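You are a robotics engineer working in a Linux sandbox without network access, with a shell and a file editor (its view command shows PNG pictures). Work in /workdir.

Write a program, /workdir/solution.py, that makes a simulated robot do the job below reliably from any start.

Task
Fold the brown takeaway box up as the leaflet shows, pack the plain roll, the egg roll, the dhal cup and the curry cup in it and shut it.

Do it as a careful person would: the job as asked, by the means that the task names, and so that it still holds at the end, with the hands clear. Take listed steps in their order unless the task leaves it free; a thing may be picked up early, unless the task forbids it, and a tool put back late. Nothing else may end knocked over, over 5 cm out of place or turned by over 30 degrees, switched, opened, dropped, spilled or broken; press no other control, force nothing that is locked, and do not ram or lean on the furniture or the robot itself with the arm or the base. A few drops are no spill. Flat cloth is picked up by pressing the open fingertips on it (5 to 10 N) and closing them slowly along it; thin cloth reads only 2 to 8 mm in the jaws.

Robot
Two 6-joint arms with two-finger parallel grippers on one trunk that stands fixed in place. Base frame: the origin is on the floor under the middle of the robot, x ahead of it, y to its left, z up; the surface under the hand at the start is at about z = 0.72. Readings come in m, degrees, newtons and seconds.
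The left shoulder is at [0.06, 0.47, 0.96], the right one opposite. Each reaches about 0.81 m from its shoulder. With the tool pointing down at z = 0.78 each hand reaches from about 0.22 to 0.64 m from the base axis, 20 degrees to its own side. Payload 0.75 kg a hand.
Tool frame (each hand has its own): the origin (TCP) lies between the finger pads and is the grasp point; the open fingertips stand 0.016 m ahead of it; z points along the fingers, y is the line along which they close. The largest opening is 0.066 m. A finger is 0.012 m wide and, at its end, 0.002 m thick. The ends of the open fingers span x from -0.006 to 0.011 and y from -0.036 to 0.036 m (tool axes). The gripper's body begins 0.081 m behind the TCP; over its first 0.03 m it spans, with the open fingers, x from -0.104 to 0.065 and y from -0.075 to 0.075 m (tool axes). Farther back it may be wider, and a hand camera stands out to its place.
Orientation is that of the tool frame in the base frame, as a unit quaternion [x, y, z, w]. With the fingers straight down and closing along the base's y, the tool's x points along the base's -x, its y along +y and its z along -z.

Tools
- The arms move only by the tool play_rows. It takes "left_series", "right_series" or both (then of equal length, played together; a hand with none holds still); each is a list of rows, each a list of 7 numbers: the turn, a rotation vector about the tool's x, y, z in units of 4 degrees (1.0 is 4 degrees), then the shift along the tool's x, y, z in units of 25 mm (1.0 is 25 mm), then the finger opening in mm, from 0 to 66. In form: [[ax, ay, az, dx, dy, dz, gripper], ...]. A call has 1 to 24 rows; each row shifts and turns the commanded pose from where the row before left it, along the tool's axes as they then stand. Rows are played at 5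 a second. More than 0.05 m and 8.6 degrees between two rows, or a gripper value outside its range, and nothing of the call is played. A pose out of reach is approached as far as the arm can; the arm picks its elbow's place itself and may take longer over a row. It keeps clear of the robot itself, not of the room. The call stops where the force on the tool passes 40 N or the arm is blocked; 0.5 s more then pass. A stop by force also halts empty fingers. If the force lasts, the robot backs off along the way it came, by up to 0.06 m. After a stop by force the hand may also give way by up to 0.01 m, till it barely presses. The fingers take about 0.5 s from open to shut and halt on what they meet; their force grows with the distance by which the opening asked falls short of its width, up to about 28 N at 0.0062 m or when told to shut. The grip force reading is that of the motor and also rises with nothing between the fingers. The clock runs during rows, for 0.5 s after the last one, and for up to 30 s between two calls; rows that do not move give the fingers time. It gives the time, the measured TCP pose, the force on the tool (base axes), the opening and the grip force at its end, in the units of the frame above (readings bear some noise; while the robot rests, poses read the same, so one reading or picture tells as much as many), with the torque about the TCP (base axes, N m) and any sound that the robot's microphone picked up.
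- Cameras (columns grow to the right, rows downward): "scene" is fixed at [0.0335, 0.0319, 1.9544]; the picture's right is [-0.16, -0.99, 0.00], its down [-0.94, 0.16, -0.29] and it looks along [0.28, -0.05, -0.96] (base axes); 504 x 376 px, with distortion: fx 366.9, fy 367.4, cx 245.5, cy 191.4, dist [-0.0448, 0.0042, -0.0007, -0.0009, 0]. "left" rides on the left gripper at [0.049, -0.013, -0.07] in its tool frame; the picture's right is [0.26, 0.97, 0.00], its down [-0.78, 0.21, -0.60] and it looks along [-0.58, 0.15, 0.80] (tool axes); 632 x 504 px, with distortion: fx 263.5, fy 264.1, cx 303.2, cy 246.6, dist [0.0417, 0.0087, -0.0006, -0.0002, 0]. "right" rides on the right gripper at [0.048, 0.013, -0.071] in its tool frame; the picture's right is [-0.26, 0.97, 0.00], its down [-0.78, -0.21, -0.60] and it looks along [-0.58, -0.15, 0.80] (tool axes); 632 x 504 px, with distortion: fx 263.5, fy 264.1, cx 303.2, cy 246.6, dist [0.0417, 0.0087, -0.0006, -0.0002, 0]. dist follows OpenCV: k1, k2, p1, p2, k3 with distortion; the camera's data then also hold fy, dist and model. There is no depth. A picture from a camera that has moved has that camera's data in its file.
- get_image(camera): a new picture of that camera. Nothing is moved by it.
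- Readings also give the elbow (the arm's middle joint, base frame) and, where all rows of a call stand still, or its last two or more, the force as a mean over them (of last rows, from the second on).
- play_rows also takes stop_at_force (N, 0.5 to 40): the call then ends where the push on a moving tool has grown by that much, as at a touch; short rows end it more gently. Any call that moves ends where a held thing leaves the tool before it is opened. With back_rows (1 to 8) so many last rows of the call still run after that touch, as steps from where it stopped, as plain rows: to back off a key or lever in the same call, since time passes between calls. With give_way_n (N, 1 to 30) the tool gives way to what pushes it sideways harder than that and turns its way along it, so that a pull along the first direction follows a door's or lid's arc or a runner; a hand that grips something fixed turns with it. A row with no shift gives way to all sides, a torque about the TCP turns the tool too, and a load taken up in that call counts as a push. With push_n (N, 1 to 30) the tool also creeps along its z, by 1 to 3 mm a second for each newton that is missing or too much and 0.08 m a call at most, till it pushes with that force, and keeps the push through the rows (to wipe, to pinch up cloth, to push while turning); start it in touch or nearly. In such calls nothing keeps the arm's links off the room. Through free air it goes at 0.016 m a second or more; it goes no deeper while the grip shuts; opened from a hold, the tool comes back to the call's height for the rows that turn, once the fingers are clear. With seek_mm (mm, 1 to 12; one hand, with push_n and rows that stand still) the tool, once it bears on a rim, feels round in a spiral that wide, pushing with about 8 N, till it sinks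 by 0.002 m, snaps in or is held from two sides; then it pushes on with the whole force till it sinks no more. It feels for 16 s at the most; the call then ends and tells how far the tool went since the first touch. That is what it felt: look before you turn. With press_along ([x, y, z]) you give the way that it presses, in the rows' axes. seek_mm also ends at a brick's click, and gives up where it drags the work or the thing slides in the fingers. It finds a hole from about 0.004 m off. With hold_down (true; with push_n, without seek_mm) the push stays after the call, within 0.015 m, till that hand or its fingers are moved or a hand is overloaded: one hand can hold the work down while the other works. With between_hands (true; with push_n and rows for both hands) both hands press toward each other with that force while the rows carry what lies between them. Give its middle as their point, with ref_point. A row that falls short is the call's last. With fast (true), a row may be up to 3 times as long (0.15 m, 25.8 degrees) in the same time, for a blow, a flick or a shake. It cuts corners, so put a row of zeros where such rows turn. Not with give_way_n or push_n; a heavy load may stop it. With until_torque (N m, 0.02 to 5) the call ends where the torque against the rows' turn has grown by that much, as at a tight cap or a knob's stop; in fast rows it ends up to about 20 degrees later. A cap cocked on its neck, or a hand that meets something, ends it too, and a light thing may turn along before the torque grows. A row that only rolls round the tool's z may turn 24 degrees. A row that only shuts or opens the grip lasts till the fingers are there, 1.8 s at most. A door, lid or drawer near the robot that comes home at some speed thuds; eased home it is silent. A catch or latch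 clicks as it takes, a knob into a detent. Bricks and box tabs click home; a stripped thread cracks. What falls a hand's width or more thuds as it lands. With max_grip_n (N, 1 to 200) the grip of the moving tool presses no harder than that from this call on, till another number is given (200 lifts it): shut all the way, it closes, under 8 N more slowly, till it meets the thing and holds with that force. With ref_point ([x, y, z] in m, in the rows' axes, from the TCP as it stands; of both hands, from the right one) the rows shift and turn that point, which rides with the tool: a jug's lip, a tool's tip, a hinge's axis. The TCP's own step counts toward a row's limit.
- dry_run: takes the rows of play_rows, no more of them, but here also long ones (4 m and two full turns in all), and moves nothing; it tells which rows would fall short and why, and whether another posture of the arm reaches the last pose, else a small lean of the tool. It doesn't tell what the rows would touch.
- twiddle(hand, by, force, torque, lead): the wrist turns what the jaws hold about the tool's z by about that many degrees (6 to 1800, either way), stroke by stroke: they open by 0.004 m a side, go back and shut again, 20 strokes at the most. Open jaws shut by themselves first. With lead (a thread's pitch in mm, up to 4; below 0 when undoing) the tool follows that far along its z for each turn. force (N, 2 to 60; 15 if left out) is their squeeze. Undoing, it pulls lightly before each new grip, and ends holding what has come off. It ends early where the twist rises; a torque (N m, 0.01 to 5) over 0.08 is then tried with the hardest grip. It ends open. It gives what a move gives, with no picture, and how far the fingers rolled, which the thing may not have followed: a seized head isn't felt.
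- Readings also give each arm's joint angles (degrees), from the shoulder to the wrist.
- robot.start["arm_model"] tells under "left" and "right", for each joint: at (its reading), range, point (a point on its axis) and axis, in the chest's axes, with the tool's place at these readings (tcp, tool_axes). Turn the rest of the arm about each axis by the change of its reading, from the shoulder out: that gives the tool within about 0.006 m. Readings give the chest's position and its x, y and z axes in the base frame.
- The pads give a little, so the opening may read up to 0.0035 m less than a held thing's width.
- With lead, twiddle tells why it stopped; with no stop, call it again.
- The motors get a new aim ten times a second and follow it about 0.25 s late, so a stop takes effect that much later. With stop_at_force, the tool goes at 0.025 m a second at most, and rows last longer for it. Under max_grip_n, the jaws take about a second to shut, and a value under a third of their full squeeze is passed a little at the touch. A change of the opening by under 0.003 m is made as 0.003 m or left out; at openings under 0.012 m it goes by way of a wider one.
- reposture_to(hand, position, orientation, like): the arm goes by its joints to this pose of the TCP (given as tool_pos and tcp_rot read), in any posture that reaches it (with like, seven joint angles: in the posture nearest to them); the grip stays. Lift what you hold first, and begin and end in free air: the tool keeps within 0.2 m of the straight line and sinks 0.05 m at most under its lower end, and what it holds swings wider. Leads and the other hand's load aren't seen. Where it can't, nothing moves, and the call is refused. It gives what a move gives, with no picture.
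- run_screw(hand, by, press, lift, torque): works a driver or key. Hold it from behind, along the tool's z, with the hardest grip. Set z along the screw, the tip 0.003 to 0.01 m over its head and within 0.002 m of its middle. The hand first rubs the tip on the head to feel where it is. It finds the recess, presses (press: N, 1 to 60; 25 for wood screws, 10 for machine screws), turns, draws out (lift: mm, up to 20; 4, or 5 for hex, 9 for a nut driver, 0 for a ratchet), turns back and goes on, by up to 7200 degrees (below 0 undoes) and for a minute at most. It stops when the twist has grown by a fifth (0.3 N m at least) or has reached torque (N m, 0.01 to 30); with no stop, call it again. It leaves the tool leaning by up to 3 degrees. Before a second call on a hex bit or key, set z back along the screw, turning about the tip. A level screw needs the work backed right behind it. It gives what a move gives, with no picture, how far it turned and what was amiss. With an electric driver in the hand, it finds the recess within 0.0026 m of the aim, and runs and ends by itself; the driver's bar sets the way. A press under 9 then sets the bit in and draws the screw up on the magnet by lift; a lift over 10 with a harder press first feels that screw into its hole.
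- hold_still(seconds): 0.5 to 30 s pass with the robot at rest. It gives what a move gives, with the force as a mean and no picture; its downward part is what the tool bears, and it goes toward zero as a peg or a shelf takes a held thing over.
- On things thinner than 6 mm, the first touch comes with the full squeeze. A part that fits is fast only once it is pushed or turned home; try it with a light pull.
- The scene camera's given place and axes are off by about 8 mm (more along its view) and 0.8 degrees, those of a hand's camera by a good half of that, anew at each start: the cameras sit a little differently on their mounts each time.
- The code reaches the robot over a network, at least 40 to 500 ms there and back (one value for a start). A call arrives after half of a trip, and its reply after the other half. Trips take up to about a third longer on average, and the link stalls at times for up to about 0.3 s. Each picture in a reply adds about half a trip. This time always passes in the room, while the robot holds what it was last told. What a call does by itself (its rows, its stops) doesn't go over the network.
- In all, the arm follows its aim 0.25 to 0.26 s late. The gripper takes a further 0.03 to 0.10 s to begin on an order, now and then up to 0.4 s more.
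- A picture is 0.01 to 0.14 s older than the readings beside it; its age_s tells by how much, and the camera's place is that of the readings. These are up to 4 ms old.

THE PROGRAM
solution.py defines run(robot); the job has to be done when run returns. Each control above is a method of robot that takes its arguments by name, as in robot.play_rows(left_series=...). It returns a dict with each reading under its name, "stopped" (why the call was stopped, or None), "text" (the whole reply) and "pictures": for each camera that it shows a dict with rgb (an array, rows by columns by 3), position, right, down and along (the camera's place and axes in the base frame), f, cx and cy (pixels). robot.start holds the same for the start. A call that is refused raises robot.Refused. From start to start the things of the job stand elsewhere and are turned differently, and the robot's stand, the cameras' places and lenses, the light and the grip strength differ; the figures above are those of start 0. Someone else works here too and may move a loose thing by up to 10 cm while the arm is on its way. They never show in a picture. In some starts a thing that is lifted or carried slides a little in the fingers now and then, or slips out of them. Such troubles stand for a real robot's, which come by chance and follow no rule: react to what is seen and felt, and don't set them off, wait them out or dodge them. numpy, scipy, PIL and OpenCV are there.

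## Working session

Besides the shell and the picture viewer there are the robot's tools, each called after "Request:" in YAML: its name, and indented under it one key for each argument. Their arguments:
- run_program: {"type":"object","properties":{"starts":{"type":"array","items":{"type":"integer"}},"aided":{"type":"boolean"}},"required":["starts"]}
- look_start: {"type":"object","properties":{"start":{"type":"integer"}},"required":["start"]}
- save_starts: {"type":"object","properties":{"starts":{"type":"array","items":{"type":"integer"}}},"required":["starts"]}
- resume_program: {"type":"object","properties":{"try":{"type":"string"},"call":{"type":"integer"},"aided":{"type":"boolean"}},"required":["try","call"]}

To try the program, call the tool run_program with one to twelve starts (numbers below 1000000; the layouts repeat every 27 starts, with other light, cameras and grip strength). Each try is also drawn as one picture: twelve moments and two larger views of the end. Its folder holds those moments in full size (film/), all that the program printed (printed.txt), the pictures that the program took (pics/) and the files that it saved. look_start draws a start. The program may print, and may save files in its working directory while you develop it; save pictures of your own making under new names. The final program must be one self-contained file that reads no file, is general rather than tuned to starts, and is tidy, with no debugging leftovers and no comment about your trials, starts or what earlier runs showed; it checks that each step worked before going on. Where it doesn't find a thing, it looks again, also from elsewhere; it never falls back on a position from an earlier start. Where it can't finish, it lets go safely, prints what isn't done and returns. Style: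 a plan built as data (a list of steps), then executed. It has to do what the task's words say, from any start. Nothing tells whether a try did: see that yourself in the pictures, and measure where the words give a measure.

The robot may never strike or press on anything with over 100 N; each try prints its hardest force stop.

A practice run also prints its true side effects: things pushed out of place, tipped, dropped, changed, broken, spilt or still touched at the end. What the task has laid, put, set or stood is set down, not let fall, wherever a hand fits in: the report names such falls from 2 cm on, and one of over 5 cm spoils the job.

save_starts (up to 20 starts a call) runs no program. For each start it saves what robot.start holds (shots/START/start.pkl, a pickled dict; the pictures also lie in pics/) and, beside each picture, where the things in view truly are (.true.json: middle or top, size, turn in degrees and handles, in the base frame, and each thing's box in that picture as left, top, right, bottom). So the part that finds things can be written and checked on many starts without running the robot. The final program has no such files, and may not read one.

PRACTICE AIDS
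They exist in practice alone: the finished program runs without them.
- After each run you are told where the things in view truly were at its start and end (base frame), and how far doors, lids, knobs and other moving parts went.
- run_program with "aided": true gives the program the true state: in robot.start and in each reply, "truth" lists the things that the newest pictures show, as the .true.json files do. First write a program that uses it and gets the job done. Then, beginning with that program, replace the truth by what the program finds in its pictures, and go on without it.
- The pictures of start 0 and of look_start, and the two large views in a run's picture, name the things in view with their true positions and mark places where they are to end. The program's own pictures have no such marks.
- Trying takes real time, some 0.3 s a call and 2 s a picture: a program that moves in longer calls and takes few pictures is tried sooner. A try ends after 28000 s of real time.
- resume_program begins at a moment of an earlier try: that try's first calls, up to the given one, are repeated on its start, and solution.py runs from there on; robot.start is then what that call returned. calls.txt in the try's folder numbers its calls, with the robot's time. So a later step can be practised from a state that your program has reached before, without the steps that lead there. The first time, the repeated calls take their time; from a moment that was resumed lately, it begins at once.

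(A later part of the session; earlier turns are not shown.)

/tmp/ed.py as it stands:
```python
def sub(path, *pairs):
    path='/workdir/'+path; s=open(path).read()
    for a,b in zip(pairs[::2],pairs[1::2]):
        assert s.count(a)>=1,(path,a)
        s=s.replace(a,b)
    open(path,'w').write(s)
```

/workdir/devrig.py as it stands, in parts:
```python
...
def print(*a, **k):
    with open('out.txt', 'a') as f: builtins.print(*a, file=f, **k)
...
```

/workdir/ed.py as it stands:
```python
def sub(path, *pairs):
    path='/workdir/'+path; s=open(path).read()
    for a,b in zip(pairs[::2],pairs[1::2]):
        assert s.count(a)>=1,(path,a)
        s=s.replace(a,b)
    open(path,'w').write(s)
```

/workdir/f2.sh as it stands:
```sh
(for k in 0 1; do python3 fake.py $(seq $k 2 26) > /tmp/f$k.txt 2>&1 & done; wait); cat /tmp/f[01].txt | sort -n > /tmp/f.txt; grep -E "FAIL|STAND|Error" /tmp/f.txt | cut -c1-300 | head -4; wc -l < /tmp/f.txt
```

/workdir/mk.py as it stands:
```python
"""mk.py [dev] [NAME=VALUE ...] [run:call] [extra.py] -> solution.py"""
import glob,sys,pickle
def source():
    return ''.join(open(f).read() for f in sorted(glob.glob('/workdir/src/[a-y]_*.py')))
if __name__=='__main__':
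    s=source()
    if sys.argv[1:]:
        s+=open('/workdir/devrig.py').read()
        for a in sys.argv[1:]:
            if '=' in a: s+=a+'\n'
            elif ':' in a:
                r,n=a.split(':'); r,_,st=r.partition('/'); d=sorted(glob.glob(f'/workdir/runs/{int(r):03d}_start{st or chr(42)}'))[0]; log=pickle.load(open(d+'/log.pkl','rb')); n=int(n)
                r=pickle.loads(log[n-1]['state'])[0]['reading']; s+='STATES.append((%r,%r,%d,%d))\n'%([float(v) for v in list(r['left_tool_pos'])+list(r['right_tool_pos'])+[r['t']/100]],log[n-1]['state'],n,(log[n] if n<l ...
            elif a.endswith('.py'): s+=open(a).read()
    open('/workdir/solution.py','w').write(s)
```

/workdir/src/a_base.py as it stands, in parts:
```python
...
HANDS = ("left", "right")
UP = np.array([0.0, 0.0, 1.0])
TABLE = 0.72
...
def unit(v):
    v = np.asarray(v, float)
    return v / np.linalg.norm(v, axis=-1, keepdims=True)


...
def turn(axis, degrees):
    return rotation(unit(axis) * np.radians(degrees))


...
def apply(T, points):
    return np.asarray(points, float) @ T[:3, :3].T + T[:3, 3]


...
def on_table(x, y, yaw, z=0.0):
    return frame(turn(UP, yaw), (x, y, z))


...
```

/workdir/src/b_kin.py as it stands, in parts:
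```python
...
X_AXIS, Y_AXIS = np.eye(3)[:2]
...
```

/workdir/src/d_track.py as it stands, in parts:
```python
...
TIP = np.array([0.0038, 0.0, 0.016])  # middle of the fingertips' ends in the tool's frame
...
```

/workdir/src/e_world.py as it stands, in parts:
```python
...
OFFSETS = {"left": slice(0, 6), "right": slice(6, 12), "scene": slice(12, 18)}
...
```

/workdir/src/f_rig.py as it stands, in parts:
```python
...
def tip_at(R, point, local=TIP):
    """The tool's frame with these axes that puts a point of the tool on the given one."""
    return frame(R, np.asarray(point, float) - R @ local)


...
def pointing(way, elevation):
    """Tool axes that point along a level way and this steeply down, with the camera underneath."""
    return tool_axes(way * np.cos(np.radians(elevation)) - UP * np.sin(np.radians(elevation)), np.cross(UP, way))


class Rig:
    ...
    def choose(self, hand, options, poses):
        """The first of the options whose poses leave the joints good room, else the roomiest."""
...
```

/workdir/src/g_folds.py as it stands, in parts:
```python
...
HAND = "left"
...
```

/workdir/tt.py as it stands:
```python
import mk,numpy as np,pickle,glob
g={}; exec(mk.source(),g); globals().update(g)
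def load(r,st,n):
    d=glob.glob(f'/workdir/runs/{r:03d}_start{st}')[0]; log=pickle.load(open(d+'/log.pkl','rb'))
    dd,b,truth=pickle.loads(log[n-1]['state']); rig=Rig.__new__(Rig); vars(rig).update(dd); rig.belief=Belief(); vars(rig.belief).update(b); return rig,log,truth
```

```bash
cd /workdir && grep -n "\.view(" -B3 -A3 solution.py; sed -n 2030,2075p solution.py
```

```text
702-
703-    def outline(self, x, among):
704-        tucked = EDGE_TUCKED & self.belief.held.any()
705:        return Outline(self.picture, self.view(x), panel_frames(self.belief.angles(x)), among & ~tucked)
706-
707-    def seek(self, reach):
708-        """Sets the box where the picture's colours put it."""
--
732-
733-    def tally(self, name):
734-        """How many points of what hangs on a crease were sought and matched. Small panels count only from near by."""
735:        distance = np.linalg.norm(apply(self.view(self.x) @ panel_frames(self.belief.angles())[name], crease(name)[0]))
736-        counts = distance < 0.22 or not name.endswith(("ear", "wing", "flap"))
737-        hanging = HANGS_ON[EDGE_PANEL, CREASES.index(name)]
738-        return counts * hanging[self.sought].sum(), counts * hanging[self.matched].sum()
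--
774-            flat, index = outline.flat[use], outline.index[use]
775-            scale = max(0.6, reach / 5) * np.where(EDGE_CUT[index], 1, 1.6)
776-            for _ in range(3):
777:                x, V, frames = self.x, self.view(self.x), panel_frames(self.belief.angles(self.x))
778-                points = posed(frames, EDGE_PANEL[index], flat)
779-                seen = apply(V, points)
780-                at = picture.project(seen)
--
783-                                  for step in np.eye(3) * 1e-6], axis=1)
784-                J = np.zeros((len(miss), len(x)))
785-                for k in rigid:
786:                    shifted = apply(self.view(x + 1e-6 * (np.arange(len(x)) == k)), points)
787-                    J[:, k] = ((shifted - seen) * slope).sum(axis=1) / 1e-6
788-                for k, name in enumerate(CREASES):
789-                    pivot, axis = crease(name)
--
1085-    def overlook(self, hand):
1086-        middle = self.belief.box()[:3, 3]
1087-        way = (middle - SHOULDERS[hand]) * (1, 1, 0)
1088:        self.view(hand, middle, [(way, elevation, 0.33) for elevation in (95, 85, 75, 65, 55, 45)])
1089-
1090-
1091-# ---------------------------------------------------------------- folding with one hand
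--
1383-            box, origin, _, inward = corner(rig, name)
1384-            target = apply(box, origin + 0.025 * inward + UP * WALL)
1385-            way = turn(UP, bearing) @ ((target - SHOULDERS[HAND]) * (1, 1, 0))
1386:            rig.view(HAND, target, [(way, elevation, 0.15) for elevation in (95, 85, 105, 75)])
1387-            rig.belief.unsettle(0.002, 0.5)
1388-            rig.look(HAND)
1389-
--
1664-    back = np.arange(degrees, -1, -4)
1665-    rig.play(HAND, [tipped(side, a) for a in back] + [grasp(side)] * 3, [0] * len(back) + [0.03] * 3)
1666-    rig.play(HAND, [grasp(side, height) for height in (0.01, 0.025, 0.045, 0.065, 0.085)], 0.03)
1667:    rig.view(HAND, rig.belief.box()[:3, 3], [(turn(UP, slant) @ X_AXIS, 90, 0.3) for slant in (0, -20, 20)])
1668-    rig.review({"back wall": 35, "lid": 7})
1669-    if flap_angle(rig, "back wall") < 20:
1670-        raise Trouble("the back wall does not stay up")
--
1847-        expect_all(rig, SHUT)
1848-    rig.park(HAND)
1849-    views = [(turn(UP, slant) @ Y_AXIS, elevation, 0.25) for elevation in (70, 60, 50) for slant in (-30, 0)]
1850:    rig.view("right", rig.belief.box()[:3, 3], views)
1851-    if not covered(rig):
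1852-        expect_all(rig, SPRUNG)
1853-        raise Trouble("the lid has sprung open")
--
2041-        way = np.r_[place - SHOULDERS[hand][:2], 0]
2042-        rig.park(other(hand))
2043-        try:
2044:            rig.view(hand, np.r_[place, TABLE], [(way, elevation, distance) for elevation in range(95, 44, -10)])
2045-        except TooFar:
2046-            return names
2047-        picture = rig.picture(hand)
--
2186-    try:
2187-        rig.look("scene", reach=0.3)
2188-    except Trouble:
2189:        rig.view(HAND, rig.belief.box()[:3, 3], [(X_AXIS, elevation, 0.4) for elevation in (95, 80, 65)])
2190-        rig.look(HAND, reach=0.25)
2191-
2192-
--
2201-            way = turn(UP, bearing) @ X_AXIS
2202-            options = [(way, elevation - less, distance + less / 400) for less in range(0, 51, 10)]
2203-            with suppress(TooFar):
2204:                rig.view(hand, apply(rig.belief.box(), (0, y, 0)), options)
2205-                rig.look(hand, reach=0.05)
2206-        rig.park(hand)
2207-    picture = rig.picture("scene")
    if misfit < most:
        rig.food[name] = T
    else:
        rig.hints.append((misfit, name, *T[:2, 3]))
    return misfit < most


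def seek_food(rig, names, first=0):
    """Looks for things through the hands' cameras, from one place after another, and then closely at what was most
    like them. Returns those still missing."""
    def missing_from(hand, place, distance):
        way = np.r_[place - SHOULDERS[hand][:2], 0]
        rig.park(other(hand))
        try:
            rig.view(hand, np.r_[place, TABLE], [(way, elevation, distance) for elevation in range(95, 44, -10)])
        except TooFar:
            return names
        picture = rig.picture(hand)
        return [name for name in names if not see_food(rig, hand, picture, name, (0.45, 0.1), 0.32)]

    middle, rig.hints, tried = rig.belief.box()[:2, 3], [], []
    views = [("right", (0.45, -0.06), 0.34), (HAND, (0.45, 0.04), 0.3), (HAND, (0.32, 0.08), 0.26),
             (HAND, middle, 0.25), (HAND, (0.56, 0.1), 0.25), (HAND, middle + (0.1, 0), 0.34),
             ("right", (0.34, -0.06), 0.25), ("right", (0.56, -0.06), 0.25), ("right", (0.45, -0.18), 0.25)]
    shift = 0.04 * heading(130 * rig.vain) * (rig.vain > 0)  # so that the fingers hide other spots than before
    for hand, place, distance in views[first:] + views[:first]:
        names = names and missing_from(hand, place + shift, distance)
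    for _, name, *place in sorted(rig.hints):
        if len(tried) < 5 and name in names and all(np.hypot(*np.subtract(place, old)) > 0.03 for old in tried):
            tried.append(place)
            for hand in HANDS:
                names = names and missing_from(hand, place, 0.22)
    rig.vain += bool(names)
    rig.park("right")
    return names


def take(rig, hand, name, way):
    """Looks at a thing from above and closes the fingers round it. Tells whether it lay as expected and is held."""
    hold, expected = holding(name, *way), rig.food[name]
    rig.travel(hand, raised(expected @ hold, HOVER), OPEN, 0.12)
    if not see_food(rig, hand, rig.picture(hand), name, expected[:2, 3], 0.11):
        return False
    if np.abs(gap(expected, rig.food[name]) / (0.02, 0.02, 1, 1, 1, 0.2)).max() > 1:
        return False
    spare = (0.01 if in_box(rig, expected[:3, 3]) else 0.016) + 0.0005 * skew(name, way)
```

```bash
cd /workdir && cat > a_.py <<'EOF'
from tt import *
import collections
rig,log,tr=load(93,86,8)
rng=np.random.default_rng(0); x0=rig.belief.x.copy()
c=collections.defaultdict(collections.Counter)
for k in range(150):
    rig.belief.x=x0.copy()
    for h in HANDS: rig.belief.x[OFFSETS[h]]=rng.normal(0,np.radians(2),6)
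    B=on_table(rng.uniform(.37,.54),rng.uniform(.18,.36),rng.uniform(-15,15),TABLE)
    for hand, y, views in (("right", -0.12, ((60, 85, 0.34), (90, 70, 0.3), (70, 60, 0.26))),
                           (HAND, 0.03, ((0, 90, 0.36), (-90, 90, 0.28), (80, 100, 0.28), (0, 65, 0.26)))):
        for bearing, elevation, distance in views:
            way = turn(UP, bearing) @ X_AXIS
            target=apply(B,(0,y,0))
            def pose(option):
                way, elevation, distance = option
                sighted = rig.belief.mounts[hand][:3, 3] + distance * unit([-0.36, 0, 0.93])
                return tip_at(pointing(unit(way), elevation), target, sighted)
            res=[]
            for top in (51, elevation-44):
                options = [(way, elevation - less, distance + less / 400) for less in range(0, top, 10)]
                try:
                    o=rig.choose(hand,options,lambda o:[pose(o)]); res.append((o[1],round(float(apply(pose(o),TIP)[2]-TABLE),2)))
                except Trouble: res.append(None)
            c[hand,bearing,elevation][tuple(res)]+=1
for k,v in c.items(): print(k,dict(v))
EOF
python3 a_.py
```

```text
('right', 60, 85) {((75, 0.22), (75, 0.22)): 85, ((65, 0.21), (65, 0.21)): 51, ((85, 0.22), (85, 0.22)): 14}
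('right', 90, 70) {((60, 0.15), (60, 0.15)): 55, ((50, 0.13), (50, 0.13)): 24, ((70, 0.16), (70, 0.16)): 69, ((40, 0.1), (50, 0.13)): 1, ((40, 0.1), None): 1}
('right', 70, 60) {((60, 0.11), (60, 0.11)): 131, ((50, 0.1), (50, 0.1)): 18, ((40, 0.08), (60, 0.11)): 1}
('left', 0, 90) {((90, 0.24), (90, 0.24)): 150}
('left', -90, 90) {((90, 0.17), (90, 0.17)): 150}
('left', 80, 100) {((100, 0.18), (100, 0.18)): 150}
('left', 0, 65) {((65, 0.12), (65, 0.12)): 134, ((25, 0.03), (65, 0.12)): 6, ((25, 0.03), (45, 0.1)): 1, ((25, 0.03), (55, 0.11)): 1, ((45, 0.1), (45, 0.1)): 5, ((55, 0.11), (55, 0.11)): 3}
```

```bash
cd /workdir && python3 - <<'EOF'
from ed import sub
import glob
p=glob.glob('src/j_plan*')[0]
sub(p,"for less in range(0, 51, 10)]","for less in range(0, elevation - 44, 10)]")
EOF
python3 mk.py && bash f2.sh; awk 'length>120' solution.py | wc -l; grep -n "elevation - 44" solution.py; grep -n "open(\|pickle\|truth" solution.py; mkdir -p old/src97 && cp src/*.py old/src97/ && cp solution.py old/solution97.py
```

```text
27
0
2202:            options = [(way, elevation - less, distance + less / 400) for less in range(0, elevation - 44, 10)]
```

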